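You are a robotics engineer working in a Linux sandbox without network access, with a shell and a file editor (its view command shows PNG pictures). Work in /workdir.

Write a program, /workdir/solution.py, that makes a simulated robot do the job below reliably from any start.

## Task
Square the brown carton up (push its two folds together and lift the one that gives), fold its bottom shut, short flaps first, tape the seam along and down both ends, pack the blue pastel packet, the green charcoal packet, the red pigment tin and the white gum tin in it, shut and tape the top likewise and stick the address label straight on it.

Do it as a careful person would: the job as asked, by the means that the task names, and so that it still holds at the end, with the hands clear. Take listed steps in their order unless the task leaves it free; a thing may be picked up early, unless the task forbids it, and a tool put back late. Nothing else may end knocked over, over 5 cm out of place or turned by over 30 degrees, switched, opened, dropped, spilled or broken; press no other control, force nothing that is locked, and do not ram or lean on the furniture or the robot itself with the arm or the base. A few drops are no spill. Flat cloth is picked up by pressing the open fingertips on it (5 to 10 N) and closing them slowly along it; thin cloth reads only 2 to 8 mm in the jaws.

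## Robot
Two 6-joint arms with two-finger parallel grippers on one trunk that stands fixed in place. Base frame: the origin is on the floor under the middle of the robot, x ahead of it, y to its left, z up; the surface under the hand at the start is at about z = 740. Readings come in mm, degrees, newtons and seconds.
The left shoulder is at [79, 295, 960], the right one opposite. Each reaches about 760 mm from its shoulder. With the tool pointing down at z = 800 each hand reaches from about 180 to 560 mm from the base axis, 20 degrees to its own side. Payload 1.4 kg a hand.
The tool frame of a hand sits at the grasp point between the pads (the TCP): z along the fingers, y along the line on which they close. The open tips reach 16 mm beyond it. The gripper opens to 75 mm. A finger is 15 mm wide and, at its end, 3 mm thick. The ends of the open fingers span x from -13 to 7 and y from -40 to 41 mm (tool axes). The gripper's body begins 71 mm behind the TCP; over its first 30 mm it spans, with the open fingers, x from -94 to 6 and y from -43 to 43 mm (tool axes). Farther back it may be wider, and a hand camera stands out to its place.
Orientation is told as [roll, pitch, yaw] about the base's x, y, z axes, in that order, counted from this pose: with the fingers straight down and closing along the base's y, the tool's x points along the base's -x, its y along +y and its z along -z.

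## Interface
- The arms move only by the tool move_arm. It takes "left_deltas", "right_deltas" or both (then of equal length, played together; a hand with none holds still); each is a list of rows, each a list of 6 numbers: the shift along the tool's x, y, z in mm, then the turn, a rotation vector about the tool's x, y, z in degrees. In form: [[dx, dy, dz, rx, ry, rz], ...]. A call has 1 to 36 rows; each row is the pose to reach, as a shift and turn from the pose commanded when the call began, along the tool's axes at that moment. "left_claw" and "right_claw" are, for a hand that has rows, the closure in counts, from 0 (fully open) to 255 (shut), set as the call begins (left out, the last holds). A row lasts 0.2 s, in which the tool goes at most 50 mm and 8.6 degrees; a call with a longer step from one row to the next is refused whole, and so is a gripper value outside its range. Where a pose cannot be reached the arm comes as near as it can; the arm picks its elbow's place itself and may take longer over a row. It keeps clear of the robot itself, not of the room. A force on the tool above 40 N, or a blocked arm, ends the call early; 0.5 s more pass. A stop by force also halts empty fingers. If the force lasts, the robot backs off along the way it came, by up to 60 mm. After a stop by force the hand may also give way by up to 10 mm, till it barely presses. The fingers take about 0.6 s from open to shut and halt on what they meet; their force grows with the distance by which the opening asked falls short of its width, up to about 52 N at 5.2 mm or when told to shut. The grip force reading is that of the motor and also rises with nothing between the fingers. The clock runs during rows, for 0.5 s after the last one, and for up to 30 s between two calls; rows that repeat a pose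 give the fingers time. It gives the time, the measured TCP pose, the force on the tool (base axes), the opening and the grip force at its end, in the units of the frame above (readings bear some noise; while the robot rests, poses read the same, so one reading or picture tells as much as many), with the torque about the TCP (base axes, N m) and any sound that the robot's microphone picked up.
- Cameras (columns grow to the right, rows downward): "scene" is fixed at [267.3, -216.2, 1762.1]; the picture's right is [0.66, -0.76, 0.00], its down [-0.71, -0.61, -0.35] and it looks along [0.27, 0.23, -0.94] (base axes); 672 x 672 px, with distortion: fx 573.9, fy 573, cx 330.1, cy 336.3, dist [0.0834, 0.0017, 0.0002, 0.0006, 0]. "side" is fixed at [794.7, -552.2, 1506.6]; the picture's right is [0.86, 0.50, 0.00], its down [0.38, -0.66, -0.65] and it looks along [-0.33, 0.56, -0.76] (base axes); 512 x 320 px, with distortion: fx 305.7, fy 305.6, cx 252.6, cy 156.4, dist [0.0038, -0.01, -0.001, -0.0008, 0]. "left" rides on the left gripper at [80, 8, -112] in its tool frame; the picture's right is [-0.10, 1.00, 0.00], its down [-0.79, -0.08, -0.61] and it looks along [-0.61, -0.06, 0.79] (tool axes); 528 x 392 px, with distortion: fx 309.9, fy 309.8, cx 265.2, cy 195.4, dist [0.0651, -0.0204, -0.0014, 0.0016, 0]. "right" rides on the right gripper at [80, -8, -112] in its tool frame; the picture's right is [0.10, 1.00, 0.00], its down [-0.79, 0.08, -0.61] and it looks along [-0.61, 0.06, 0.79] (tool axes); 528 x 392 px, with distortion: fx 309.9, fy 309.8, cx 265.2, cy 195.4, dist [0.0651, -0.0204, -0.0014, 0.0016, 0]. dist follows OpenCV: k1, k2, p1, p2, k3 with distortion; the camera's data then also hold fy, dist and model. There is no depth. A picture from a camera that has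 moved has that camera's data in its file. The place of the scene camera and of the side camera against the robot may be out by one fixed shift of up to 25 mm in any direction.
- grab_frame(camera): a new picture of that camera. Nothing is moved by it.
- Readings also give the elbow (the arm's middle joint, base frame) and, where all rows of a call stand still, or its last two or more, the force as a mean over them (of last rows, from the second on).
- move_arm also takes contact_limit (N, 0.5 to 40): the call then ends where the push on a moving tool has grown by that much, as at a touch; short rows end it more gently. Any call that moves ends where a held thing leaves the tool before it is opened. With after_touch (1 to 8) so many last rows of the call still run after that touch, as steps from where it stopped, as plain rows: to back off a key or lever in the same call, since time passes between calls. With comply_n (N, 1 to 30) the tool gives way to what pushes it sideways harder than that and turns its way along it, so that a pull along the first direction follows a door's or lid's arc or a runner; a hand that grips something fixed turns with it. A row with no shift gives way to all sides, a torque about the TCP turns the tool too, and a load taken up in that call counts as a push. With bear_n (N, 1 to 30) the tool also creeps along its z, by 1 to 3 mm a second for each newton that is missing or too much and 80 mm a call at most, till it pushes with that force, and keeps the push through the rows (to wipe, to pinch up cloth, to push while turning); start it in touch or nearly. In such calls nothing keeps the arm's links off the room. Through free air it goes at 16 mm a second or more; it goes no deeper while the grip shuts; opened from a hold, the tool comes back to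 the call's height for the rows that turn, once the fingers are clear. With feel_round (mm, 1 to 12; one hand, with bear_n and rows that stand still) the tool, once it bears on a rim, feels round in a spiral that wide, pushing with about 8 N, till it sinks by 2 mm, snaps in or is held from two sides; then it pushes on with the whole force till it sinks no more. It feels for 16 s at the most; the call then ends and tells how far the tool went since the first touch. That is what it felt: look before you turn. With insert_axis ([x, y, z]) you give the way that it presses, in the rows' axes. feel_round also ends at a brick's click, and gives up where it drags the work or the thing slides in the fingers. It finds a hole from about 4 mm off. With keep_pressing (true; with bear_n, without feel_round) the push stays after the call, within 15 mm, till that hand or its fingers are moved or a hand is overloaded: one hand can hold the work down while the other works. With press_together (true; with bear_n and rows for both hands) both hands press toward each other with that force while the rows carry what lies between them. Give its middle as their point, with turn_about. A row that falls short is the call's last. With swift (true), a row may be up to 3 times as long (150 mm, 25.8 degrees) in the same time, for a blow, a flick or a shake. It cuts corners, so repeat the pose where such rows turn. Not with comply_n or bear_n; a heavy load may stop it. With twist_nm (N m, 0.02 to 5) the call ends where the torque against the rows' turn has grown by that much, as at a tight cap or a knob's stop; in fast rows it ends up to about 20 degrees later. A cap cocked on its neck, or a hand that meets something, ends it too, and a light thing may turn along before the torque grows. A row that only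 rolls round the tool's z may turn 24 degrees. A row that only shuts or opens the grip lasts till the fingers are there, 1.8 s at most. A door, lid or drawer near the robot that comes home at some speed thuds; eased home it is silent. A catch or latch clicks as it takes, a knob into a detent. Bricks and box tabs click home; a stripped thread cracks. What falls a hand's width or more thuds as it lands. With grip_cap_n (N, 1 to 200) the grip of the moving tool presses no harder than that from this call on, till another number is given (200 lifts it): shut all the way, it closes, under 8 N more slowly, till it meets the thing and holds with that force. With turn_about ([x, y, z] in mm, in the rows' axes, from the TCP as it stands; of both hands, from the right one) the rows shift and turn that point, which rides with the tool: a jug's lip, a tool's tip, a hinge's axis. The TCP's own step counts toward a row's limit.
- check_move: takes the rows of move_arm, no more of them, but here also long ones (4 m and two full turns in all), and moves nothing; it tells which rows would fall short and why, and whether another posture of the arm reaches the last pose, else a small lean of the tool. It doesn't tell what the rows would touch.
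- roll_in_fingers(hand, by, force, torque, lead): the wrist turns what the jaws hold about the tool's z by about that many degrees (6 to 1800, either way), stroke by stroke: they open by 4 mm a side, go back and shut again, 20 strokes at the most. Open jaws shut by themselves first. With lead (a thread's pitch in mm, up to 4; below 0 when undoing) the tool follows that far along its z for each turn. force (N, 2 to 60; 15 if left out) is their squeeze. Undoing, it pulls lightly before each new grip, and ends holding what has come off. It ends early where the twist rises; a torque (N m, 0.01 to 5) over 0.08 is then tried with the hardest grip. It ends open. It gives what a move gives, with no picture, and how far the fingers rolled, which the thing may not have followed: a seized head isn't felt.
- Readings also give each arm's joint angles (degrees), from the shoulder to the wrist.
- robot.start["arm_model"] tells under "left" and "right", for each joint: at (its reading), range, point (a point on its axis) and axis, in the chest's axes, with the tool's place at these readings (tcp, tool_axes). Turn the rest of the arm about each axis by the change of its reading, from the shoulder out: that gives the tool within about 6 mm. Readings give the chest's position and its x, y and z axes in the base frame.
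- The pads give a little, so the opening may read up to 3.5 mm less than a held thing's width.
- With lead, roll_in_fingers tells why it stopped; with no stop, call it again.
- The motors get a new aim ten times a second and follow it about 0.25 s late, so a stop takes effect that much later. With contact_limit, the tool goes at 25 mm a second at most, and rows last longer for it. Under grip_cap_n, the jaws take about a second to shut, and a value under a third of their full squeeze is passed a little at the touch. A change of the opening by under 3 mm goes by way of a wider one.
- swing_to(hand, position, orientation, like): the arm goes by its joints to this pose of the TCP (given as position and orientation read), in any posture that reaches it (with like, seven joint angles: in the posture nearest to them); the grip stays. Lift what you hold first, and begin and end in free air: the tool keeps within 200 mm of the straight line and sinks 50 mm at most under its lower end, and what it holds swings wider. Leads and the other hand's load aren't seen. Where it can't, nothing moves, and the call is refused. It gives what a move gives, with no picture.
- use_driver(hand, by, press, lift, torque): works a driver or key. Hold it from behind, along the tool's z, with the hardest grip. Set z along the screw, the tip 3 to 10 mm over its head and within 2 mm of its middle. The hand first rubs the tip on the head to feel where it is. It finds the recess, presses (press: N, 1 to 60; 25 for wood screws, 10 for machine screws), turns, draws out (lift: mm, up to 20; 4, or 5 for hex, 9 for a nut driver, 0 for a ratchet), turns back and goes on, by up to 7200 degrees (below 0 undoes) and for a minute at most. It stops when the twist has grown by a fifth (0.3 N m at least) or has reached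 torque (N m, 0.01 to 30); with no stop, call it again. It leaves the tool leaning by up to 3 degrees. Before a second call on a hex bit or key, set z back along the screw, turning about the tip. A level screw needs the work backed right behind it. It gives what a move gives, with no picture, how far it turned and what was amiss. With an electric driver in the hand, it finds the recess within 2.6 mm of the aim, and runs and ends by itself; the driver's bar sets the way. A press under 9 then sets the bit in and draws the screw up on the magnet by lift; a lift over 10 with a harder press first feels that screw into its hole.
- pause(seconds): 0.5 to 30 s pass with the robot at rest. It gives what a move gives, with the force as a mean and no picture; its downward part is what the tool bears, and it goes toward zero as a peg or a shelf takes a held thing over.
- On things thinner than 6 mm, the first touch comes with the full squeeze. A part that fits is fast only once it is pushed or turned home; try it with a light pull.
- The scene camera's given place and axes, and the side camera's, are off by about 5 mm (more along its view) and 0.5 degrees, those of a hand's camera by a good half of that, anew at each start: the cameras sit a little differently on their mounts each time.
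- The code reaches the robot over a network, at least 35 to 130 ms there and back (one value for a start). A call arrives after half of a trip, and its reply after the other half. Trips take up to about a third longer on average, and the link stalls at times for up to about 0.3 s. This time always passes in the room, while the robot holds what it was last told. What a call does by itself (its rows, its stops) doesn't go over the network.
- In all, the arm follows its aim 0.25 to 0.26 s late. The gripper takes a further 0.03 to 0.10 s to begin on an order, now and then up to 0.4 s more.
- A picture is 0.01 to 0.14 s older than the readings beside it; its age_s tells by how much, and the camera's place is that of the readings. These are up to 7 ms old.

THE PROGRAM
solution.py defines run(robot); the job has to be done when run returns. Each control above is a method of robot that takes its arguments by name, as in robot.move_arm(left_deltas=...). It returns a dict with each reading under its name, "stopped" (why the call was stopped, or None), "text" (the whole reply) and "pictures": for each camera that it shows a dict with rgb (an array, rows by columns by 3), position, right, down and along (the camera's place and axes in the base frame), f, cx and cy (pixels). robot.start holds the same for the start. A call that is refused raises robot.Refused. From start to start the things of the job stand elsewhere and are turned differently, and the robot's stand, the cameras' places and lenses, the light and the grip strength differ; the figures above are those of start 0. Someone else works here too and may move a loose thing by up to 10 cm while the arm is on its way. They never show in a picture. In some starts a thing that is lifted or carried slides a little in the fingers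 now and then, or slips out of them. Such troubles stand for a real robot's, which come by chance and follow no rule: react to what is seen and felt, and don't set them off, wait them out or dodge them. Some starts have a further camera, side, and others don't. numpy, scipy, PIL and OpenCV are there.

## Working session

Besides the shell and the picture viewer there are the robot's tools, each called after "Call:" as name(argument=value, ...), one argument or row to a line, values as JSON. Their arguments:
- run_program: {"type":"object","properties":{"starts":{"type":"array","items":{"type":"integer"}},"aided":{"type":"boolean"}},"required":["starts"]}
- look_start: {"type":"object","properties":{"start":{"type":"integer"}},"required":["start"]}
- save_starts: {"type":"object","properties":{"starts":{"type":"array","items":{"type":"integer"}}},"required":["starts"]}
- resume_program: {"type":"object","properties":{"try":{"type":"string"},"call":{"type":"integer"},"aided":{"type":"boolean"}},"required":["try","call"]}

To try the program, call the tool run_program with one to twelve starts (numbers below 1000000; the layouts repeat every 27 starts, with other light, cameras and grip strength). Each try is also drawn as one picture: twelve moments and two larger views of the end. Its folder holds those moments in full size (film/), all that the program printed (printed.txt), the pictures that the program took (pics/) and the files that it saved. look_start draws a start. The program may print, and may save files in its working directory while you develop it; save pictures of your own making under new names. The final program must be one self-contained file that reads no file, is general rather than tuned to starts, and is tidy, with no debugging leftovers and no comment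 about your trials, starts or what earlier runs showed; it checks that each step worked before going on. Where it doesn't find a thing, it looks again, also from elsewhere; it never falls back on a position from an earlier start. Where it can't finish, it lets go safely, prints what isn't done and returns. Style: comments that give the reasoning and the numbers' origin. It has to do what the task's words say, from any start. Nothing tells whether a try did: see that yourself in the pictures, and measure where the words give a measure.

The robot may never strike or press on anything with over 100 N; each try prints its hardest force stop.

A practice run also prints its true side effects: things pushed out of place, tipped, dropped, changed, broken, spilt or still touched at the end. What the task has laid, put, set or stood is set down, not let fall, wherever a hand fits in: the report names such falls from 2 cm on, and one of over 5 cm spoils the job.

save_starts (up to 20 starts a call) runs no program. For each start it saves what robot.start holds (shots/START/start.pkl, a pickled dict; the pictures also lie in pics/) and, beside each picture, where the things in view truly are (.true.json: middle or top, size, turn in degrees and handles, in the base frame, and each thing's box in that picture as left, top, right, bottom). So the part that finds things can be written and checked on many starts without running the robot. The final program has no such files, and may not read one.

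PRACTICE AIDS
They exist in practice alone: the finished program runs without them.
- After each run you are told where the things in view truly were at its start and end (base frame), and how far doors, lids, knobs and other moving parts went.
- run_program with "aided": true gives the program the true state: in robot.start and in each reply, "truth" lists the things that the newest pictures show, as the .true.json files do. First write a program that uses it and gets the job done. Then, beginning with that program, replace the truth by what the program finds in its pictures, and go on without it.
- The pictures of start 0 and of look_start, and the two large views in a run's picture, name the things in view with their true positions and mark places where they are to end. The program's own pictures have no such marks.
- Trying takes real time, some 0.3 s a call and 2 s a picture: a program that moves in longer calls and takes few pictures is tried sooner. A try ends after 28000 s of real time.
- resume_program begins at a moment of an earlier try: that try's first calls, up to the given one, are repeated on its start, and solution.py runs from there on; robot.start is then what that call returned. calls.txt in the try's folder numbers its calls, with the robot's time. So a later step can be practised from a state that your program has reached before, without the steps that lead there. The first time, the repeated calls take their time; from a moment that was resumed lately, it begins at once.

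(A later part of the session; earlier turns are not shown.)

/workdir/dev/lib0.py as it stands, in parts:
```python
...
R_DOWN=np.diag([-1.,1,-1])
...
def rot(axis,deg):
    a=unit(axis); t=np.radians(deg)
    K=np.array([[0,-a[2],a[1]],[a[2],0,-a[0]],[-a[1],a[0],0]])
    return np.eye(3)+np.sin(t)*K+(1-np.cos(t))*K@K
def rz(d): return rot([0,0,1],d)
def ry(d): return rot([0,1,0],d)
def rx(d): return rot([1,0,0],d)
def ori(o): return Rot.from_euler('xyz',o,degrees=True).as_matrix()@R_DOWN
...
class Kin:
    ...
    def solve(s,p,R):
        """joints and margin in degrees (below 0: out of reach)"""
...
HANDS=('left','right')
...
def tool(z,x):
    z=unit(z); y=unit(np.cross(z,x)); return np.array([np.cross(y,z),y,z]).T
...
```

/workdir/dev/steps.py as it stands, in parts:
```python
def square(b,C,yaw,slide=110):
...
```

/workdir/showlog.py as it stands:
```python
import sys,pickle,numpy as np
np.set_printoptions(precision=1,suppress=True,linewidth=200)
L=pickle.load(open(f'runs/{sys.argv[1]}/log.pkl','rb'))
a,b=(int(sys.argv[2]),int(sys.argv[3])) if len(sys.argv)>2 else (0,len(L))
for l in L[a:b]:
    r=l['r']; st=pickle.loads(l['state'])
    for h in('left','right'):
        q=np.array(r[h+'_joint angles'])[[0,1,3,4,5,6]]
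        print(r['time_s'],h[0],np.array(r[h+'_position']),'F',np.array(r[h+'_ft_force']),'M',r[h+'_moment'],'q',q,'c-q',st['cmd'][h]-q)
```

Call:
run_program(
  starts=[4],
  aided=true,
)

```text
start 4: the program ran to its end; ended at 45 s after 22 calls; force stops 1, the hardest at 40 N; side effects: none; picture: runs/012_start4/film.png
truly, at the start (base frame, mm): brown carton middle [355.0, -145.0, 742.0], turned -89.0 degrees; blue pastel packet middle [486.0, 71.0, 752.0], turned -93.0 degrees; brown carton inside top [310.0, -146.0, 828.0], turned -89.0 degrees; green charcoal packet middle [288.0, 132.0, 751.0], turned 124.0 degrees; red pigment tin middle [557.0, -44.0, 761.0], turned 37.0 degrees; white gum tin middle [394.0, 92.0, 758.0], turned -105.0 degrees; address label middle [606.0, 139.0, 815.0], turned -104.0 degrees; brown carton left wall middle [354.0, -110.0, 749.0], turned to 2.0 degrees (shut 90.0, open 0.0); brown carton back wall middle [359.0, -314.0, 752.0], turned to 178.0 degrees (shut 90.0, open 0.0); brown carton front bottom flap middle [261.0, -147.0, 742.0], turned to 0.0 degrees (shut 90.0, open 0.0); brown carton left bottom flap middle [264.0, -111.0, 749.0], turned to 0.0 degrees (shut 90.0, open 0.0); brown carton back bottom flap middle [265.0, -316.0, 752.0], turned to 0.0 degrees (shut 90.0, open 0.0); brown carton front top flap middle [449.0, -143.0, 742.0], turned to 0.0 degrees (shut 90.0, open 0.0); brown carton left top flap middle [444.0, -108.0, 749.0], turned to 0.0 degrees (shut 90.0, open 0.0); brown carton right wall middle [359.0, -350.0, 745.0], turned to 2.0 degrees (shut 90.0, open 0.0); brown carton back top flap middle [452.0, -312.0, 752.0], turned to 0.0 degrees (shut 90.0, open 0.0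)
truly, at the end (base frame, mm): brown carton middle [332.0, -140.0, 742.0], turned -78.0 degrees; blue pastel packet middle [486.0, 71.0, 752.0], turned -93.0 degrees; brown carton inside top [289.0, -150.0, 828.0], turned -78.0 degrees; green charcoal packet middle [288.0, 132.0, 751.0], turned 124.0 degrees; red pigment tin middle [557.0, -44.0, 761.0], turned 37.0 degrees; white gum tin middle [394.0, 92.0, 758.0], turned -105.0 degrees; address label middle [606.0, 139.0, 815.0], turned -104.0 degrees; brown carton right wall middle [371.0, -316.0, 804.0], turned to 46.4 degrees (shut 90.0, open 0.0); brown carton left top flap middle [407.0, -60.0, 806.0], turned to 0.7 degrees (shut 90.0, open 0.0); brown carton right top flap middle [459.0, -297.0, 804.0], turned to -0.0 degrees (shut 90.0, open 0.0); brown carton back wall middle [357.0, -255.0, 869.0], turned to 133.6 degrees (shut 90.0, open 0.0); brown carton back top flap middle [449.0, -235.0, 869.0], turned to 0.0 degrees (shut 90.0, open 0.0); brown carton left wall middle [319.0, -79.0, 807.0], turned to 46.4 degrees (shut 90.0, open 0.0); brown carton right bottom flap middle [283.0, -335.0, 804.0], turned to -0.0 degrees (shut 90.0, open 0.0); brown carton back bottom flap middle [266.0, -275.0, 869.0], turned to 0.1 degrees (shut 90.0, open 0.0); brown carton front top flap middle [424.0, -120.0, 743.0], turned to 1.1 degrees (shut 90.0, open 0.0)
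truly, parts that move: brown carton left wall turns from 90 (shut) to 0 (open) degrees: 2 at the start, 2 to 135 on the way, 46.4 at the end; brown carton back wall turns from 90 (shut) to 0 (open) degrees: 178 at the start, 45 to 178 on the way, 133.6 at the end; brown carton front bottom flap turns from 90 (shut) to 0 (open) degrees: 0 at the start, 0 to 0 on the way, 0 at the end; brown carton left bottom flap turns from 90 (shut) to 0 (open) degrees: 0 at the start, 0 to 0 on the way, 0 at the end; brown carton back bottom flap turns from 90 (shut) to 0 (open) degrees: 0 at the start, 0 to 0.1 on the way, 0.1 at the end; brown carton front top flap turns from 90 (shut) to 0 (open) degrees: 0 at the start, 0 to 1.1 on the way, 1.1 at the end; brown carton left top flap turns from 90 (shut) to 0 (open) degrees: 0 at the start, 0 to 2.1 on the way, 0.7 at the end; brown carton right wall turns from 90 (shut) to 0 (open) degrees: 2 at the start, 2 to 135 on the way, 46.4 at the end
 -0] F[ 2 -12 -6] r[ 365 -412 823] e[ 6 -5 7] F[-0 11 1] c [ 362 -214 789] u [ 6 -99 -15] v [100  6  0] lw=32 rw=32
lift 85 t13 l[346 -15 739] e[-7 7 -1] F[ 2 -6 -5] r[ 357 -281 904] e[-0 -6 3] F[-0 3 -1] c [ 358 -149 829] u [  7 -100  -2] v [100  7 -0] lw=87 rw=87
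lift 85 t16 l[ 351 -120 739] e[ -4 12 -13] F[-0 -3 -0] r[ 358 -388 904] e[-1 -3 3] F[ 1 1 -3] c [ 360 -256 830] u [  5 -100  -2] v [100  5 -0] lw=87 rw=87
lift 108 t17 l[ 355 -120 739] e[ 0 12 -13] F[ 0 -2 4] r[ 357 -320 894] e[-1 -2 2] F[0 2 0] c [ 361 -220 826] u [  5 -100  4] v [100  5 -0] ltf=2 lw=113 rw=113
lift 120 t19 l[354 -60 805] e[ 0 2 -7] F[-1 4 5] r[ 356 -289 878] e[-2 -4 3] F[0 2 0] c [ 361 -189 809] u [  4 -100  7] v [100  4  0] lw=124 rw=124
lift 140 t21 l[354  6 881] e[ 2 -2 -1] F[-1 5 6] r[ 356 -261 857] e[ -1 -22 21] F[ 1 5 -4] c [ 361 -189 804] u [ 4 -99 12] v [100  4  0] lw=135 rw=135
back t24 l[351  8 881] e[-1 -0 -1] F[-0 4 6] r[ 363 -466 921] e[ 2 -8 -0] F[-1 2 1] c [ 365 -273 826] u [  5 -100  -2] v [100  5  1] lw=76 rw=76
left choice (np.float64(12.26523096697981), np.float64(26.523096697981117), 15, 10, 0)
right choice (np.float64(2.5013254734260517), np.float64(22.924753478390713), 30, 30, 30)
UNREACHABLE right [ 374.6 -466.4  965.9] [ 45.  -50.8  10.7] [ -49.1   42.5   64.9   88.    34.  -102.1] 214
beside t31 l[ 362 -112 830] e[ 5 -2 4] F[ 0 -2 -1] r[ 374 -438 824] e[ 1 -2 -2] F[ 1 2 -1] c [ 365 -275 825] u [  5 -100  -2] v [100  5  1] lw=75 rw=75
squeezed t34 l[ 365 -154 839] e[ 6 -4 13] F[ 1 -10 -3] r[ 371 -396 826] e[-0 0 0] F[ 1 10 -0] c [ 366 -278 825] u [  6 -100  -2] v [100  6  1] lw=73 rw=73
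up t35 l[ 362 -159 936] e[ 4 -9 11] F[-0 -5 -1] r[ 374 -389 931] e[3 7 6] F[-1 6 1] c [ 367 -285 927] u [ 8 -99 12] v [100  9  3] lw=64 rw=64
spin 30 t37 l[ 374 -138 947] e[ -1 -19 22] F[-2 5 1] r[ 383 -342 937] e[-8 24 12] F[ 1 2 -1] c [ 349 -214 822] u [ 18 -98 -4] v [98 18 -0] lw=70 rw=70
spin 60 t39 l[ 394 -107 946] e[ 2 -19 21] F[-2 5 1] r[ 403 -313 936] e[-8 22 11] F[ 2 2 -0] c [ 349 -214 822] u [ 18 -98 -4] v [98 18 -0] lw=70 rw=70
spin 90 t40 l[411 -73 941] e[ 2 -16 16] F[-1 3 1] r[ 421 -284 933] e[-10 19  8] F[ 3 3 -0] c [ 349 -214 822] u [ 18 -98 -4] v [98 18 -0] lw=70 rw=70
down t42 l[410 -73 894] e[ 0 -16 17] F[-1 2 2] r[ 434 -284 923] e[ 3 19 46] F[-0 3 -6] c [ 354 -213 825] u [ 18 -98 -4] v [98 18 -6] lw=70 rw=70
let go t44 l[412 -15 881] e[ 6 -3 4] F[-2 4 -1] r[ 436 -348 878] e[ 2 -0 1] F[-3 -0 -0] c [ 346 -205 805] u [ 25 -96 -16] v [97 25 1] lw=46 rw=46
```

View /workdir/runs/012_start4/film.png

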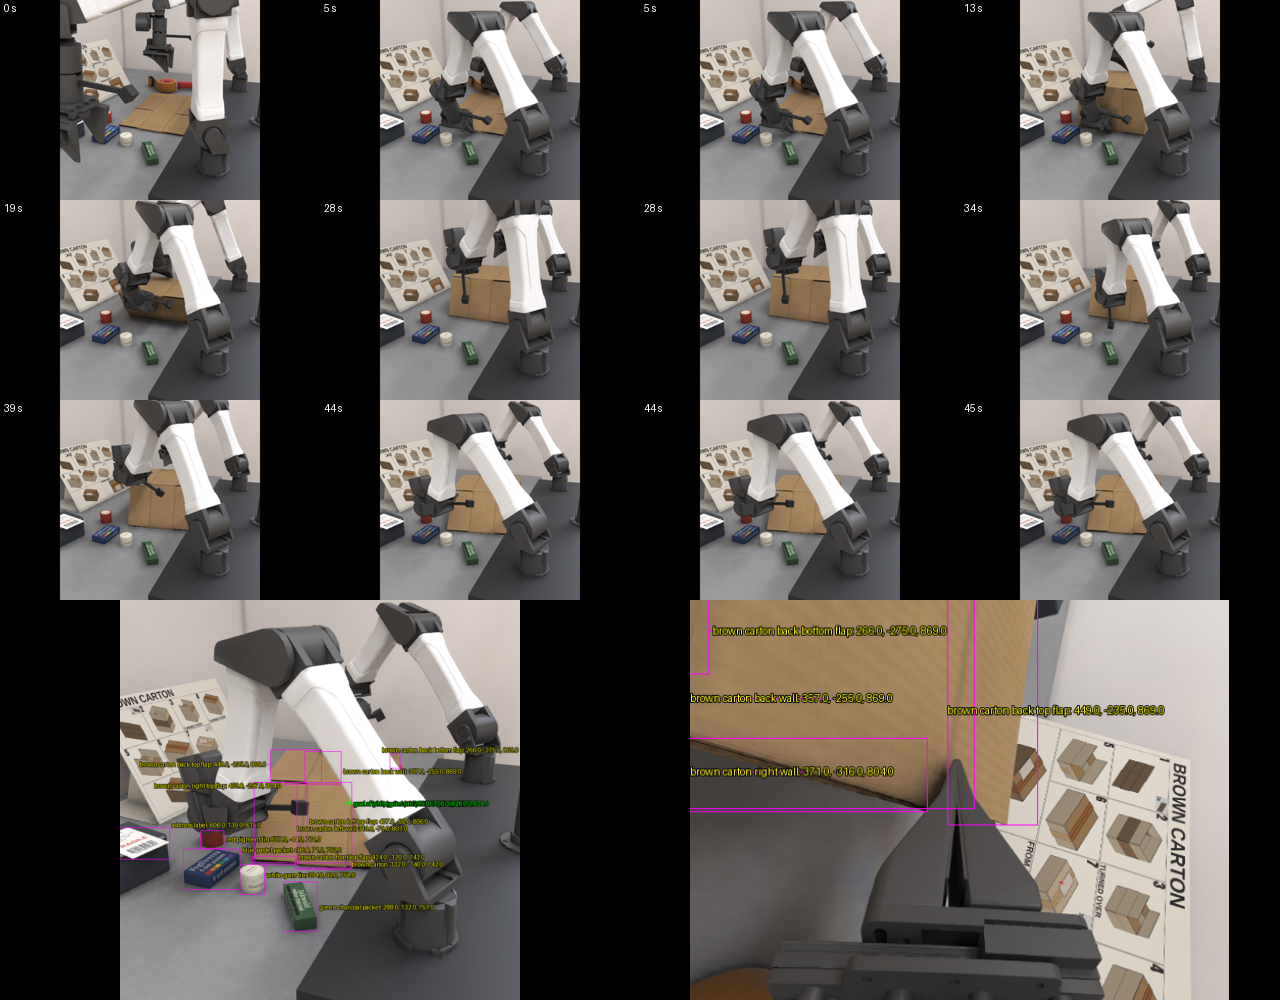

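```bash
cd /workdir && cat runs/012_start4/calls.txt; python3 showlog.py 012_start4 9 17; head -3 runs/012_start4/printed.txt
```

```text
1 3.4 s move_arm
2 5.4 s move_arm
3 7.6 s move_arm
4 10.1 s move_arm
5 13.1 s move_arm
6 15.6 s move_arm
7 17.4 s move_arm
8 19.3 s move_arm
9 21.1 s move_arm
10 24.0 s move_arm
11 24.1 s grab_frame
12 28.5 s move_arm
13 30.3 s move_arm
14 31.4 s move_arm
15 33.8 s move_arm
16 35.4 s move_arm
17 37.2 s move_arm
18 38.8 s move_arm
19 40.5 s move_arm
20 42.4 s move_arm
21 44.4 s move_arm
22 44.5 s grab_frame
24.0 l [347.8  19.4 892. ] F [-0.2  0.7 -1.1] M [0.01, -0.04, 0.08] q [ 25.9  21.8 113.3  19.1  50.   36.2] c-q [-1.  -0.8 -0.3 -0.2 -2.7 -0.7]
24.0 r [ 359.4 -465.3  936.9] F [-3.7  0.7 -1.3] M [-0.01, -0.06, -0.09] q [-25.2  23.2  86.2  69.1  91.3 -24.4] c-q [ 0.2  1.4 -0.9  2.4 -2.1 -2.2]
28.5 l [353.6 -64.8 961.3] F [ 2.4 -1.3 -0.6] M [0.05, 0.08, 0.06] q [ 35.3  16.3 125.1 -33.1  39.7   0.9] c-q [-0.1 -1.4  1.7 -3.9 -1.7  0.6]
28.5 r [ 410.4 -535.5  938.8] F [-2.9  5.9 -0.9] M [0.0, 0.05, -0.01] q [ -49.1   42.5   64.7   87.1   35.2 -100.6] c-q [-0.3  1.2 -0.5  0.6 -2.1 -2.3]
30.3 l [349.8 -87.  812.1] F [-1.6  2.3  1.9] M [-0.03, 0.04, -0.06] q [ 38.3  45.2 125.3 -61.2  42.6   2.6] c-q [ 0.4  1.1 -1.3 -4.6  0.6  2.1]
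30.3 r [ 361.7 -449.9  831.2] F [-0.7 -0.4  0.7] M [0.0, 0.07, 0.07] q [-46.5  47.3  89.7  77.5  32.9 -98.3] c-q [ 0.5  0.9  1.3 -2.3 -1.4  1.2]
31.4 l [359.8 -95.7 829.7] F [-0.7  2.   1.8] M [0.04, 0.02, -0.02] q [ 38.4  45.2 124.3 -65.8  42.9   3.5] c-q [ 0.3  1.1 -0.9 -3.7  0.3  2.4]
31.4 r [ 365.4 -451.2  828.7] F [ 1.  -5.2 -2.2] M [-0.05, 0.01, 0.07] q [-46.5  47.2  90.3  75.5  32.2 -97.8] c-q [ 0.5 -1.6  1.2 -1.6 -1.2  0.7]
33.8 l [ 363.2 -137.5  838.3] F [-2.3 11.   1.6] M [0.0, -0.05, -0.03] q [ 42.6  48.  116.8 -64.3  46.6   5.5] c-q [ 1.9  0.6 -2.3 -3.5  0.5  2. ]
33.8 r [ 362.2 -409.4  830.9] F [  0.4 -10.9  -2. ] M [0.13, 0.08, 0.0] q [-42.3  39.8 102.9  64.4  29.8 -90.3] c-q [ 2.3 -0.7  1.9  4.5 -3.4  1.5]
35.4 l [ 360.5 -142.8  935.6] F [ 0.2  3.7 -3.7] M [-0.12, -0.09, -0.06] q [ 43.3  31.1 116.  -46.9  47.3   5.6] c-q [ 1.2 -2.1 -1.7 -2.9 -0.2  1.9]
35.4 r [ 365.6 -402.2  935.1] F [ 0.9 -4.8 -1.4] M [-0.01, -0.02, 0.09] q [-41.6  28.5  95.4  82.9  27.9 -89. ] c-q [ 1.6 -0.3 -0.4  4.8 -1.5  0.2]
37.2 l [ 371.1 -121.8  946.9] F [-3.2  2.9  1.7] M [0.02, 0.0, 0.03] q [ 38.2  32.  114.1 -45.7  42.3  32.4] c-q [-0.8  1.4 -0.5 -3.1 -1.9  3.2]
37.2 r [ 374.7 -354.4  942.2] F [-0.5 -1.2  1.7] M [-0.1, 0.05, 0.07] q [-35.   31.1  95.3  79.2  25.1 -52.1] c-q [ 0.5  1.1  0.7 -1.6 -1.2  2.1]
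38.8 l [389.7 -91.2 947. ] F [ 1.1 -0.6  1.4] M [0.06, 0.01, 0.07] q [ 32.3  34.8 113.8 -47.   37.7  59.3] c-q [-0.8  1.5  1.1 -3.6 -1.8  4. ]
38.8 r [ 394.4 -325.   942.4] F [-0.2 -1.3  1.5] M [-0.08, 0.05, 0.03] q [-30.3  32.2  97.   68.5  24.1 -15.4] c-q [ 0.5  1.1  1.1 -2.  -1.2  3. ]
STOPPED stopped in row 5 (left hand): the force on the tool passed its limit at 40 N (the readings are from after the stop); the commanded pose is now the measured one
go t5 l[340 -8 740] e[-0 0 -0] F[0 0 0] r[ 352 -448 738] e[-0 -0 -0] F[0 0 0] c [ 362 -244 734] u [ 8 -99 -9] v [96 5 28] lw=2 rw=2
push t8 l[343 -20 742] e[-10  2  2] F[ 2 -28 -7] r[ 358 -434 745] e[-2 1 2] F[ 0 27 5] c [ 363 -240 738] u [ 10 -99 -8] v [96 8 26] lw=4 rw=4
```

```bash
cd /workdir && cat runs/008_start0/printed.txt | cut -c1-260; cat runs/007_start0/printed.txt | cut -c1-220
```

```text
lean t17.4 l [-136.   -18.1   17. ] Fx [ 0.6  1.  -2.4] r [ 91.9 -28.2 160. ] Fx [-2.3  0.3  0.2] {'left wall': 97.6, 'back wall': 82.4} 3 [460.0, 0.0, 749.0]
over 110 t18.6 l [-135.3  -18.2   19. ] Fx [ 0.8  1.  -3.5] r [ 56.7 -25.6 149.1] Fx [ 0.5 -0.3  2.3] {'left wall': 111.8, 'back wall': 68.2, 'front top flap': 1.1} 4 [462.0, 0.0, 750.0]
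UNREACHABLE right [422.  -52.6 883.5] [-11.  -0.  -4.] [34.6 64.4 24.3 88.  98.6 39.1] 56
UNREACHABLE right [423.  -39.2 877.2] [-17.   0.  -4.] [ 37.4  64.   27.   86.1 102.7  42.6] 119
over 120 t19.8 l [-134.4  -17.8   21.7] Fx [ 1.3  0.6 -5.1] r [  5.9  26.2 138.5] Fx [-0.3 -4.4  8. ] {'left wall': 135.0, 'back wall': 45.0, 'left top flap': 1.1, 'front top flap': 1.2} 5 [485.0, -9.0, 753.0]
UNREACHABLE right [447.  -15.1 869.3] [-12.9  -8.1  -4.3] [ 38.6  64.7  27.   85.4 104.9  44.2] 75
UNREACHABLE right [439.6 -15.  866.3] [-18.3  -5.4  -3.9] [ 39.8  65.7  27.   81.9 106.8  46. ] 92
UNREACHABLE right [432.1 -15.  863.3] [-23.6  -2.7  -3.8] [ 41.   66.7  27.   80.8 108.4  47.8] 110
UNREACHABLE right [424.7 -15.  860.2] [-29.   0.  -4.] [ 42.   67.7  27.   80.2 109.7  49.8] 129
over 130 t21.2 l [-134.6  -16.9   22.6] Fx [ 1.8  0.2 -5.9] r [ -3.3  39.6 135.3] Fx [-4.1 -2.9 -7.2] {'left wall': 135.0, 'back wall': 45.0, 'left top flap': 1.1, 'front top flap': 1.1} 5 [488.0, -8.0, 753.0]
UNREACHABLE right [447.9  -1.7 853.8] [-11.9 -12.2  -5.8] [ 40.4  69.7  20.8  88.  107.   47.6] 10
UNREACHABLE right [435.4 -20.4 865.5] [-14.5  -6.1  -4.8] [ 38.9  65.1  27.   87.9 104.6  45.2] 88
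UNREACHABLE right [423.  -39.2 877.2] [-17.   0.  -4.] [ 37.4  64.   27.   86.1 102.7  42.6] 119
back 120 t22.5 l [-136.3  -16.6   23. ] Fx [ 2.8  0.3 -6.5] r [ -1.9  49.  137.7] Fx [ 0.1 -5.6 -3. ] {'left wall': 135.0, 'right wall': 135.0, 'back wall': 45.0} 5 [488.0, -6.0, 753.0]
back 110 t23.9 l [-136.3  -16.6   23. ] Fx [ 2.8  0.3 -6.5] r [ 58.  -22.8 149.8] Fx [ 0.1 -0.8 -0.2] {'left wall': 112.6, 'right wall': 112.6, 'back wall': 67.4} 0 [453.0, -14.0, 742.0]
back 100 t24.8 l [-136.3  -16.5   22.9] Fx [ 2.8  0.3 -6.5] r [ 88.  -29.4 166.5] Fx [-1.2  1.2 -3.2] {'left wall': 103.9, 'right wall': 103.9, 'back wall': 76.1} 0 [439.0, -22.0, 742.0]
back 90 t25.9 l [-136.2  -16.5   22.8] Fx [ 2.5  0.3 -6.3] r [110.8 -26.1 176.2] Fx [-0.8  1.2 -4.2] {'left wall': 96.2, 'right wall': 96.2, 'back wall': 83.8} 0 [439.0, -22.0, 742.0]
back 80 t26.9 l [-136.2  -16.4   22.7] Fx [ 2.5  0.3 -6.3] r [139.5 -28.9 176.4] Fx [-1.1  1.8 -4.2] {'left wall': 87.2, 'right wall': 87.2, 'back wall': 92.8} 0 [439.0, -22.0, 742.0]
off t28.5 l [-136.1  -16.4   22.8] Fx [ 2.5  0.3 -6.3] r [170.8 -23.4 217.1] Fx [ 1.  -0.9  1.1] {'left wall': 82.7, 'right wall': 82.7, 'back wall': 97.3, 'front bottom flap': 1.1} 0 [439.0, -22.0, 742.0]
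pause t32.0 l [-136.   -16.3   22.8] Fx [ 2.5  0.3 -6.3] r [176.6 -27.5 216.7] Fx [-0.  -0.1  1.4] {'left wall': 82.6, 'right wall': 82.6, 'back wall': 97.4, 'front bottom flap': 1.1} 0 [439.0, -22.0, 742.0]
go t3.4 l [-138.5  -31.6    3.8] lean -35 Fx [ 1.7  1.6 -5.1] r [306.  -30.7  -3.9] lean -24 Fx [ 0.8  0.9 -2.6] [2.0] 0
in t4.8 l [-131.7  -30.3    4.6] lean -35 Fx [ 10.4   1.6 -10.2] r [279.  -25.9  -3. ] lean -22 Fx [-4.4  0.1  3.2] [2.0] 0
push 25 t6.3 l [-125.9  -31.4    6.4] lean -35 Fx [28.9  1.9 -9.2] r [271.5 -23.8  -1.8] lean -21 Fx [-22.8  -0.1   4.5] [2.3] 0
lift 10 t7.5 l [-125.9  -30.7    6.2] lean -35 Fx [25.8  1.8 -9. ] r [271.2 -25.1  15.6] lean -21 Fx [-22.3   0.7   9. ] [8.2] 0
lift 20 t8.7 l [-127.6  -30.4    5.3] lean -35 Fx [19.   1.8 -9. ] r [265.4 -25.1  48.1] lean -22 Fx [-15.3   0.7   6.8] [19.5] 0
lift 30 t9.9 l [-129.7  -29.8    4.7] lean -35 Fx [12.6  1.7 -9.4] r [256.6 -24.9  73.7] lean -20 Fx [-8.4 -0.1  4.7] [28.6] 0
lift 45 t11.1 l [-131.2  -29.5    4.3] lean -34 Fx [ 8.9  1.7 -9.5] r [236.3 -24.3 108.8] lean -15 Fx [-6.1 -0.3  6.8] [39.2] 1
lift 60 t12.3 l [-131.5  -29.4    4.2] lean -34 Fx [ 7.2  1.6 -9.7] r [207.4 -26.3 135.7] lean -11 Fx [-4.9 -0.1  6.3] [52.5] 1
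lift 75 t13.5 l [-131.9  -29.3    4.1] lean -34 Fx [ 6.2  1.6 -9.6] r [167.1 -26.2 155.2] lean -4 Fx [-3.2 -0.8  2.6] [68.7] 1
lift 90 t14.7 l [-132.5  -29.2    3.8] lean -34 Fx [ 5.2  1.6 -9.5] r [125.6 -24.4 163.2] lean 1 Fx [-3.2 -0.1 -0.3] [83.7] 0
lift 100 t15.9 l [-132.6  -29.2    3.8] lean -34 Fx [ 5.2  1.6 -9.5] r [ 95.  -28.3 160.2] lean 6 Fx [-2.8  0.3  0.5] [94.3] 1
back 20 t16.8 l [-132.5  -29.2    3.8] lean -34 Fx [ 5.2  1.6 -9.5] r [111.2 -28.5 152.3] lean 6 Fx [-1.   0.8  1.4] [89.6, 89.6] 1
back 40 t17.6 l [-132.5  -29.2    3.8] lean -34 Fx [ 5.2  1.6 -9.5] r [129.4 -26.2 153.1] lean 6 Fx [-0.9  0.7  0.4] [82.9, 82.9] 1
back 70 t18.4 l [-132.5  -29.2    3.8] lean -34 Fx [ 5.2  1.6 -9.5] r [158.8 -26.5 152.3] lean 6 Fx [-0.7  0.7  1.2] [71.1, 71.1] 2
back 110 t19.4 l [-132.5  -29.2    3.8] lean -34 Fx [ 5.2  1.6 -9.5] r [197.  -24.5 154.7] lean 7 Fx [-0.4  0.5  0.1] [44.7, 44.7] 0
pause t24.9 l [-132.5  -29.2    3.9] lean -34 Fx [ 5.2  1.6 -9.5] r [197.1 -24.7 154.6] lean 7 Fx [-0.5  0.4  0.8] [27.2, 27.2] 0
```

```bash
cd /workdir && cat > dev/s3.py <<'E'
RESUME=None
exec(open('dev/lib0.py').read())
K={h:Kin(h) for h in HANDS}
def poses(c,yaw,p0,sx,p1=90):
    u=rz(yaw)@-Y; v=np.cross(Z,u); piv=c+133*v-85*Z; P=c-122*v+87*Z
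    out=[(P-50*rot(-u,p0)@v,tool(rot(-u,p0)@v,sx*u))]
    for th in range(0,91,15):
        Q=rot(-u,th); out.append((piv+Q@(P-piv)-v*th/90*200,tool(rot(-u,p0+(p1-p0)*th/90)@v,sx*u)))
    return out
for cx in(330,400,470,540):
  for cy in(-150,-250,-350):
    for yaw in(-15,0,30):
      s=''
      for h in HANDS:
        for p0 in(10,30,45):
            m=max((min(K[h].solve(p,R)[1] for p,R in poses(np.array([cx,cy,828.]),yaw,p0,sx)),sx) for sx in(-1,1))
            s+=' %s%d:%4.0f(%d)'%(h[0],p0,*m)
      print(cx,cy,yaw,s)
E
python3 dev/s3.py
```

```text
330 -150 -15  l10: -56(1) l30: -56(1) l45: -56(1) r10:  -7(1) r30:  -3(1) r45:  -3(1)
330 -150 0  l10: -57(1) l30: -61(1) l45: -61(1) r10:  -4(1) r30:  -4(1) r45:  -4(1)
330 -150 30  l10: -62(1) l30: -59(1) l45: -60(1) r10: -50(-1) r30:  -2(1) r45:  -2(1)
330 -250 -15  l10: -92(1) l30: -92(1) l45: -92(1) r10:   2(1) r30:   2(1) r45:   2(1)
330 -250 0  l10: -79(1) l30: -79(1) l45: -79(1) r10:   2(1) r30:   2(1) r45:   2(1)
330 -250 30  l10:-110(1) l30: -97(1) l45: -86(1) r10:   2(-1) r30:   2(-1) r45:   2(-1)
330 -350 -15  l10:-131(1) l30:-131(1) l45:-131(1) r10:   2(1) r30:  -1(1) r45:   2(1)
330 -350 0  l10:-117(1) l30:-117(1) l45:-117(1) r10:   2(-1) r30:   2(-1) r45:   2(-1)
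330 -350 30  l10:-160(1) l30:-147(1) l45:-135(1) r10:  -6(-1) r30:   2(-1) r45:   2(-1)
400 -150 -15  l10: -78(1) l30: -78(1) l45: -78(1) r10: -19(1) r30: -19(1) r45: -19(1)
400 -150 0  l10: -67(1) l30: -67(1) l45: -67(1) r10: -19(1) r30: -19(1) r45: -19(1)
400 -150 30  l10: -60(1) l30: -58(1) l45: -60(1) r10: -21(-1) r30: -19(-1) r45: -19(-1)
400 -250 -15  l10:-112(1) l30:-112(1) l45:-112(1) r10: -14(-1) r30: -21(1) r45: -21(1)
400 -250 0  l10: -99(1) l30: -99(1) l45: -99(1) r10: -21(1) r30: -11(-1) r45: -11(-1)
400 -250 30  l10:-109(1) l30: -96(1) l45: -86(1) r10: -17(1) r30: -21(-1) r45: -21(-1)
400 -350 -15  l10:-149(1) l30:-149(1) l45:-149(1) r10: -49(1) r30: -12(-1) r45: -12(-1)
400 -350 0  l10:-135(1) l30:-135(1) l45:-135(1) r10: -21(-1) r30: -11(1) r45: -11(1)
400 -350 30  l10:-159(1) l30:-145(1) l45:-135(1) r10: -19(-1) r30: -19(-1) r45: -19(-1)
470 -150 -15  l10:-102(1) l30:-102(1) l45:-102(1) r10: -30(-1) r30: -37(-1) r45: -33(-1)
470 -150 0  l10: -91(1) l30: -91(1) l45: -91(1) r10: -33(-1) r30: -33(-1) r45: -33(-1)
470 -150 30  l10: -65(1) l30: -65(1) l45: -65(1) r10: -42(-1) r30: -37(1) r45: -37(1)
470 -250 -15  l10:-134(1) l30:-134(1) l45:-134(1) r10: -22(-1) r30: -22(-1) r45: -22(-1)
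470 -250 0  l10:-122(1) l30:-122(1) l45:-122(1) r10: -32(1) r30: -28(-1) r45: -28(-1)
470 -250 30  l10:-111(1) l30: -97(1) l45: -95(1) r10: -21(1) r30: -21(1) r45: -21(1)
470 -350 -15  l10:-169(1) l30:-169(1) l45:-169(1) r10: -32(1) r30: -28(-1) r45: -28(-1)
470 -350 0  l10:-156(1) l30:-156(1) l45:-156(1) r10: -32(-1) r30: -28(1) r45: -28(1)
470 -350 30  l10:-161(1) l30:-146(1) l45:-138(1) r10: -32(-1) r30: -32(-1) r45: -32(-1)
540 -150 -15  l10:-128(1) l30:-128(1) l45:-128(1) r10: -55(-1) r30: -55(-1) r45: -55(-1)
540 -150 0  l10:-117(1) l30:-117(1) l45:-117(1) r10: -63(-1) r30: -63(-1) r45: -63(-1)
540 -150 30  l10: -91(1) l30: -91(1) l45: -91(1) r10: -65(1) r30: -65(1) r45: -65(1)
540 -250 -15  l10:-157(1) l30:-157(1) l45:-157(1) r10: -52(-1) r30: -52(-1) r45: -52(-1)
540 -250 0  l10:-146(1) l30:-146(1) l45:-146(1) r10: -59(-1) r30: -59(-1) r45: -59(-1)
540 -250 30  l10:-119(1) l30:-119(1) l45:-119(1) r10: -51(1) r30: -51(1) r45: -51(1)
540 -350 -15  l10:-190(1) l30:-190(1) l45:-190(1) r10: -58(-1) r30: -58(-1) r45: -58(-1)
540 -350 0  l10:-178(1) l30:-178(1) l45:-178(1) r10: -59(1) r30: -59(1) r45: -59(1)
540 -350 30  l10:-165(1) l30:-150(1) l45:-150(1) r10: -44(1) r30: -44(1) r45: -44(1)
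```

```bash
cd /workdir && cat > dev/s4.py <<'E'
RESUME=None
exec(open('dev/lib0.py').read())
K=Kin('right')
print('TCP z | radial range for lean outward -15,0,15,30,45,60,75,90 (j6=0)')
for z in(760,800,850,900,930,970,1010,1050,1100,1150):
    s='%4d'%z
    for lam in(-15,0,15,30,45,60,75,90):
        R=ry(-lam)@R_DOWN
        rr=[r for r in range(60,800,5) if K.solve(np.array([60+r,-300,z]),R)[1]>3]
        s+='  %3d-%3d'%(rr[0],rr[-1]) if rr else '     -   '
    print(s)
E
python3 dev/s4.py
```

```text
TCP z | radial range for lean outward -15,0,15,30,45,60,75,90 (j6=0)
 760   60-420   70-480  130-540  200-605  260-660  325-710  470-735  595-740
 800   60-410   60-475   95-535  175-600  250-660  305-710  435-740  580-750
 850   60-390   60-460   60-525   75-590  200-655  295-705  355-745  545-760
 900   60-350   60-445   60-510   60-575  120-640  185-700  330-740  485-765
 930   60-310   60-425   60-495   60-565  105-635  175-695  305-740  420-765
 970  115-220   70-380   60-475   60-545   90-615  150-680  215-730  345-760
1010     -     150-300   90-450   65-520   90-595  125-665  195-720  290-755
1050     -        -     145-395   95-490   90-570  125-645  165-705  225-745
1100     -        -        -     145-445   90-530  125-610  150-680  195-730
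1150     -        -        -     270-325  125-475  125-570  150-650  170-705
```

```bash
cd /workdir && cat dev/s1.py; cat dev/e4.py dev/e5.py
```

```text
import sys; sys.path.insert(0,'dev')
from lib0 import *
k=Kin('right')
Rn=np.array([[0,0,-1],[0,-1,0],[-1,0,0.]])
res=[]
for flip in(0,1):
 for t in (-30,0,15,30,45,60):
  Rg=ori([0,-t,0])@rz(180*flip); pg=np.array([-195,38,-5.])
  best={}
  for X in range(340,541,50):
   for Y in range(-350,51,50):
    for yaw in range(-180,180,15):
      ms=[]
      for top in (930,845):
        mm=99
        for s_,dz,phi in((-132,-40,0),(-132,12,0),(0,12,25),(132,12,50),(132,-50,55)):
            Rw=rz(yaw)@rx(-phi)@Rn; pw=np.array([X,Y,top+dz])+rz(yaw)@[0,s_,0]
            q,m=k.solve(pw+Rw@pg,Rw@Rg); mm=min(mm,m)
            if mm<-10: break
        ms.append(mm)
      for key,m in(('both',min(ms)),('low',ms[1])):
        best.setdefault(key,[]).append((round(m),X,Y,yaw))
  for key in best: print(flip,t,key,sum(b[0]>8 for b in best[key]),sorted(best[key])[::-1][:4])
RN=np.array([[0,0,-1],[0,-1,0],[-1,0,0.]])
def main(b):
    G=np.array([424,-536,769.])+rz(10)@[141.5,-50.5,0]
    Rg=ori([0,-15,0])@rz(180); pg=np.array([-190,33.5,-4.])
    b.pt['right']=np.zeros(3)
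    P=G+rz(10)@pg
    for yaw in range(10,60):
        if Kin('right').solve(P,rz(yaw)@Rg)[1]>4: break
    print('yaw',yaw); R=rz(yaw)@Rg
    b.goj('right',P+90*Z,R,claw=0); b.go('right',P+40*Z); b.settle('right'); b.pic('right')
    b.go('right',P); b.show('right')
    b.grip('right',255,5); b.show('right'); print(state(b.r))
    b.pic('right')
    b.go('right',P+120*Z,F=4*Z); b.show('right'); b.pic('right'); print(state(dict(truth=b.truth)), things(dict(truth=b.truth)).get('red tape gun'))
    b.pt['right']=Rg.T@-pg
    b.mem.update(Rg=Rg)
    Rw=rz(10)@rx(-25)@RN
    L=b.jpath('right',np.array([450,-330,850.]),Rw@Rg); b.play({'right':[(q,0*Z) for q,_ in L]})
    b.show('right'); b.settle('right'); b.show('right'); print(b.off)
    b.pt['left']=np.zeros(3)
    b.goj('left',[470,-60,830],rz(-90)@ori([0,-35,0])); b.show('left')
    b.pic('left'); print(things(dict(truth=b.truth)).get('red tape gun')); b.pic('side'); b.pic('scene')
RN=np.array([[0,0,-1],[0,-1,0],[-1,0,0.]])
def main(b):
    Rg=b.mem['Rg']; pg=np.array([-190,33.5,-4.])
    b.mem['loadright']=(3.9,Rg.T@(np.array([-130,48,0])-pg)); b.off['right']*=0
    def pr(tag,pic=True):
        p,R=b.pose('right'); G=R@Rg.T
        g=things(b.r).get('red tape gun',{})
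        print(tag,b.r['time_s'],'roller',p,'phi %.0f'%np.degrees(np.arcsin(-G[1,0])),'F',b.F('right'),'Fx',b.Fext('right'),g.get('centre'),g.get('handles'),things(b.r).get('brown carton',{}).get('centre'),[l for l in b.r['text'].split('\n') if 'sound' in l or 'hear' in l])
        if pic: b.pic('left'); b.pic('side')
    def g(y,z,phi,F=(0,0,0),**kw): b.go('right',[440,y,z],rx(-phi)@RN@Rg,F,**kw)
    b.pt['left']=TIP.copy()
    RL=rz(-65)@ori([0,-35,0])
    b.go('left',[330,-120,790],RL); b.go('left',[330,-120,750],RL,-8*Z)
    g(-400,800,25); b.settle('right'); pr('above')
    g(-400,766,25,-6*Z,step=10); pr('down')
    for y in (-370,-330,-290): g(y,766,25,-6*Z,step=10); pr('roll',y==-290)
    g(-290,790,25,step=10); pr('lift')
    for phi in (0,-20,-40,-55): g(-290,790,phi); pr('tilt')
    g(-270,830,-55,step=10); pr('away')
    g(-270,880,0,step=10); pr('away')
```

```bash
cd /workdir && cat > dev/s5.py <<'E'
RESUME=None
exec(open('dev/lib0.py').read())
k=Kin('right'); Rn=np.array([[0,0,-1],[0,-1,0],[-1,0,0.]])
for t in (0,15,30):
  Rg=ori([0,-t,0])@rz(180); pg=np.array([-190,33.5,-4.])
  for S in((370,-110),(400,-110),(430,-110),(370,-200)):
    for yaw in(-15,0,15,30,45):
      s='t%d %s yaw %3d:'%(t,S,yaw)
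      for top in(930,845):
        for s_,dz,phis in((-135,-50,(-45,-20,0)),(0,12,(0,25,45)),(135,-50,(30,55,80,100))):
          for phi in phis:
            Rw=rz(yaw)@rx(-phi)@Rn; pw=np.array([*S,top+dz])+rz(yaw)@[0,s_,0]
            s+='%4.0f'%k.solve(pw+Rw@pg,Rw@Rg)[1]
          s+=' |'
        s+='|'
      print(s)
E
python3 dev/s5.py
```

```text
t0 (370, -110) yaw -15:  -5  10  17 |  19  13  10 |   8   7 -12 -21 ||-101  -9  -2 |  19  13  10 |   8   7 -16 -31 ||
t0 (370, -110) yaw   0:   9  13  18 |  39  28  22 |  18  15  13   9 || -22  -2   1 |  22  28  22 |  18  15  13  -2 ||
t0 (370, -110) yaw  15:  22  25  23 |  37  42  35 |  28  22  20  18 ||  -3  14   9 |  19  27  30 |  27  22  20  18 ||
t0 (370, -110) yaw  30:  28  38  33 |  37  37  35 |  39  30  21  11 ||  10  18  21 |  20  20  22 |  21  15   8   3 ||
t0 (370, -110) yaw  45:  23  28  35 |  40  34  27 |  26  28   8  -6 ||  23  25  26 |  23  17  12 |  15   3  -9 -16 ||
t0 (400, -110) yaw -15:  -3  11  19 |  24  17  14 |  11   4 -18 -27 || -62  -8   2 |  24  17  14 |  11   8 -22 -37 ||
t0 (400, -110) yaw   0:  13  17  21 |  41  33  26 |  21  18  14   5 || -16   4   6 |  25  33  26 |  21  18  10  -6 ||
t0 (400, -110) yaw  15:  24  30  28 |  40  45  40 |  32  26  23  18 ||   1  15  15 |  23  30  31 |  28  26  23  18 ||
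t0 (400, -110) yaw  30:  31  40  38 |  41  40  37 |  42  33  21  11 ||  15  21  24 |  24  24  25 |  22  15   8   3 ||
t0 (400, -110) yaw  45:  24  29  36 |  44  37  29 |  28  28   7  -7 ||  24  29  28 |  28  20  15 |  17   3 -10 -17 ||
t0 (430, -110) yaw -15:   0  13  21 |  29  21  17 |  14  -3 -25 -34 || -41  -3   6 |  29  21  17 |  14   1 -28 -43 ||
t0 (430, -110) yaw   0:  18  21  25 |  45  37  30 |  25  21   9  -0 || -11  10  11 |  30  37  30 |  25  21   5 -11 ||
t0 (430, -110) yaw  15:  25  35  33 |  43  48  45 |  36  30  27  18 ||   5  17  21 |  28  34  31 |  29  28  26  18 ||
t0 (430, -110) yaw  30:  34  41  44 |  45  43  40 |  44  34  21  11 ||  19  24  26 |  29  28  28 |  22  16   9   3 ||
t0 (430, -110) yaw  45:  25  30  36 |  49  40  32 |  29  28   7  -8 ||  25  30  30 |  34  25  18 |  18   3 -10 -18 ||
t0 (370, -200) yaw -15:   6  11  16 |  35  22  17 |  14  11  10   9 || -27  -6  -3 |  17  22  17 |  14  11  10   8 ||
t0 (370, -200) yaw   0:  21  20  19 |  33  38  29 |  23  18  16  15 ||  -7   8   3 |  14  22  29 |  23  18  16  15 ||
t0 (370, -200) yaw  15:  26  33  27 |  33  33  31 |  32  25  19   9 ||   6  16  14 |  15  16  17 |  20  13   6   1 ||
t0 (370, -200) yaw  30:  20  24  31 |  35  31  24 |  24  28   7  -7 ||  18  22  24 |  17  12   7 |  12   2 -10 -17 ||
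t0 (370, -200) yaw  45:  13  16  20 |  33  31  21 |  15  12  -5 -27 ||  13  16  20 |  23  12   2 |  -2 -11 -30 -38 ||
t15 (370, -110) yaw -15:   8  23  33 |  26  15   9 | -12 -64-104-115 ||  -7   4  14 |  26  15   9 |   5 -55-105-125 ||
t15 (370, -110) yaw   0:  22  29  33 |  46  26  15 |  16  -8 -32 -60 ||  14  12  15 |  37  26  15 |  16   2 -30 -65 ||
t15 (370, -110) yaw  15:  28  40  39 |  53  40  26 |  24  13   6  -2 ||  28  26  22 |  34  40  26 |  24  13   6  -2 ||
t15 (370, -110) yaw  30:  22  36  48 |  54  53  39 |  33  19  11   6 ||  22  36  33 |  34  35  36 |  33  19  11   1 ||
t15 (370, -110) yaw  45:  16  27  40 |  57  49  40 |  42  26  17  -8 ||  16  27  40 |  38  30  24 |  28  26  11 -16 ||
t15 (400, -110) yaw -15:  10  24  35 |  31  17  10 | -12 -61-107-119 ||  -3   6  16 |  31  17  10 |   5 -52-107-129 ||
t15 (400, -110) yaw   0:  26  32  36 |  51  30  18 |  19  -5 -16 -31 ||  19  16  19 |  40  30  18 |  19   5 -16 -44 ||
t15 (400, -110) yaw  15:  31  45  43 |  56  45  30 |  28  16   9   4 ||  31  32  27 |  37  45  30 |  28  16   9   2 ||
t15 (400, -110) yaw  30:  24  38  53 |  57  56  44 |  38  23  15   8 ||  24  38  39 |  38  38  38 |  38  23  15   3 ||
t15 (400, -110) yaw  45:  17  28  40 |  58  52  42 |  43  31  21  -8 ||  17  28  40 |  43  33  26 |  29  31   8 -15 ||
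t15 (430, -110) yaw -15:  12  27  37 |  34  20  12 | -13 -58-102-117 ||   1   9  20 |  34  20  12 |   3 -49-100-128 ||
t15 (430, -110) yaw   0:  31  36  40 |  54  33  22 |  21  -5 -16 -29 ||  24  21  24 |  44  33  22 |  21   4 -17 -41 ||
t15 (430, -110) yaw  15:  33  50  47 |  60  49  34 |  31  19  12   7 ||  33  38  33 |  42  49  34 |  31  19  12   1 ||
t15 (430, -110) yaw  30:  25  39  54 |  61  59  49 |  42  27  19  10 ||  25  39  45 |  43  41  40 |  42  27  19   5 ||
t15 (430, -110) yaw  45:  17  29  41 |  57  55  44 |  44  36  22  -7 ||  18  29  41 |  48  37  29 |  30  33   6 -15 ||
t15 (370, -200) yaw -15:  21  27  31 |  42  22  12 |  14 -10 -55 -73 ||  12   9  11 |  33  22  12 |  14   1 -54 -82 ||
t15 (370, -200) yaw   0:  23  37  35 |  50  35  21 |  20  10   2 -22 ||  23  22  17 |  30  35  21 |  20  10   2 -22 ||
t15 (370, -200) yaw  15:  18  32  43 |  50  50  33 |  28  15   7  -3 ||  18  32  26 |  30  31  32 |  28  15   7  -7 ||
t15 (370, -200) yaw  30:  14  24  37 |  52  46  38 |  37  20  11 -13 ||  14  24  37 |  33  26  20 |  26  20  11 -20 ||
t15 (370, -200) yaw  45:   9  18  27 |  39  45  32 |  30  24  13 -29 ||  10  18  27 |  39  25  13 |  12  17  -5 -38 ||
t30 (370, -110) yaw -15:  25  37  49 |  32  -5 -36 | -42 -93-126-136 ||   9  17  28 |  39  19 -28 | -25 -85-127-145 ||
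t30 (370, -110) yaw   0:  29  45  49 |  46  27   2 | -10 -59 -96-107 ||  29  27  30 |  53  31  19 |  10 -48 -96-117 ||
t30 (370, -110) yaw  15:  25  47  55 |  52  41  24 |  25 -15 -57 -83 ||  25  43  37 |  50  41  24 |  28  -3 -57 -90 ||
t30 (370, -110) yaw  30:  22  39  60 |  54  55  32 |  34  16   3 -50 ||  22  39  48 |  51  52  32 |  34  16   3 -58 ||
t30 (370, -110) yaw  45:  -4  31  49 |  51  59  44 |  42  20   5 -45 ||   8  33  49 |  54  45  39 |  42  20   5 -46 ||
t30 (400, -110) yaw -15:  25  39  51 |  37  -1 -29 | -46 -98-132-143 ||  11  19  31 |  42  25 -20 | -29 -89-133-151 ||
t30 (400, -110) yaw   0:  32  48  53 |  49  31   7 | -11 -59-100-111 ||  32  31  34 |  57  33  20 |   8 -49-100-121 ||
t30 (400, -110) yaw  15:  27  49  60 |  54  44  26 |  24 -12 -53 -69 ||  27  48  42 |  54  44  26 |  30   1 -51 -81 ||
t30 (400, -110) yaw  30:  22  40  60 |  55  58  36 |  37  18   4 -49 ||  22  40  54 |  55  55  36 |  37  18   4 -49 ||
t30 (400, -110) yaw  45: -16  20  49 |  52  61  50 |  47  23   8 -27 ||  -4  34  49 |  59  48  40 |  45  23   8 -31 ||
t30 (430, -110) yaw -15:  27  41  54 |  40   1 -33 | -50-103-139-149 ||  14  23  35 |  45  27 -13 | -33 -94-140-158 ||
t30 (430, -110) yaw   0:  35  53  57 |  51  26   5 | -14 -60-103-115 ||  35  36  39 |  61  36  21 |   5 -49-103-125 ||
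t30 (430, -110) yaw  15:  28  50  65 |  56  47  29 |  22 -10 -41 -59 ||  28  50  48 |  59  47  29 |  32   3 -38 -73 ||
t30 (430, -110) yaw  30:  20  41  60 |  56  60  40 |  40  20   6 -24 ||  23  41  60 |  60  58  40 |  40  20   6 -24 ||
t30 (430, -110) yaw  45: -28   8  40 |  50  62  54 |  51  27  11 -18 || -17  27  49 |  62  52  43 |  46  27  11 -23 ||
t30 (370, -200) yaw -15:  24  43  46 |  42  21  -5 | -14 -52 -85 -96 ||  24  24  26 |  49  29  16 |  17 -41 -86-106 ||
t30 (370, -200) yaw   0:  22  43  51 |  49  37  21 |  26 -20 -55 -92 ||  22  38  32 |  45  37  21 |  26  -6 -52 -85 ||
t30 (370, -200) yaw  15:  20  37  57 |  51  50  28 |  30  15 -40 -79 ||  20  37  41 |  46  48  28 |  30  15 -30 -87 ||
t30 (370, -200) yaw  30:   6  32  47 |  49  54  38 |  37  17   3 -83 ||  18  32  47 |  49  41  36 |  37  17   3 -79 ||
t30 (370, -200) yaw  45: -34  10  38 |  42  54  45 |  45  19   3 -87 || -23  28  38 |  49  38  26 |  29  19   3 -89 ||
```

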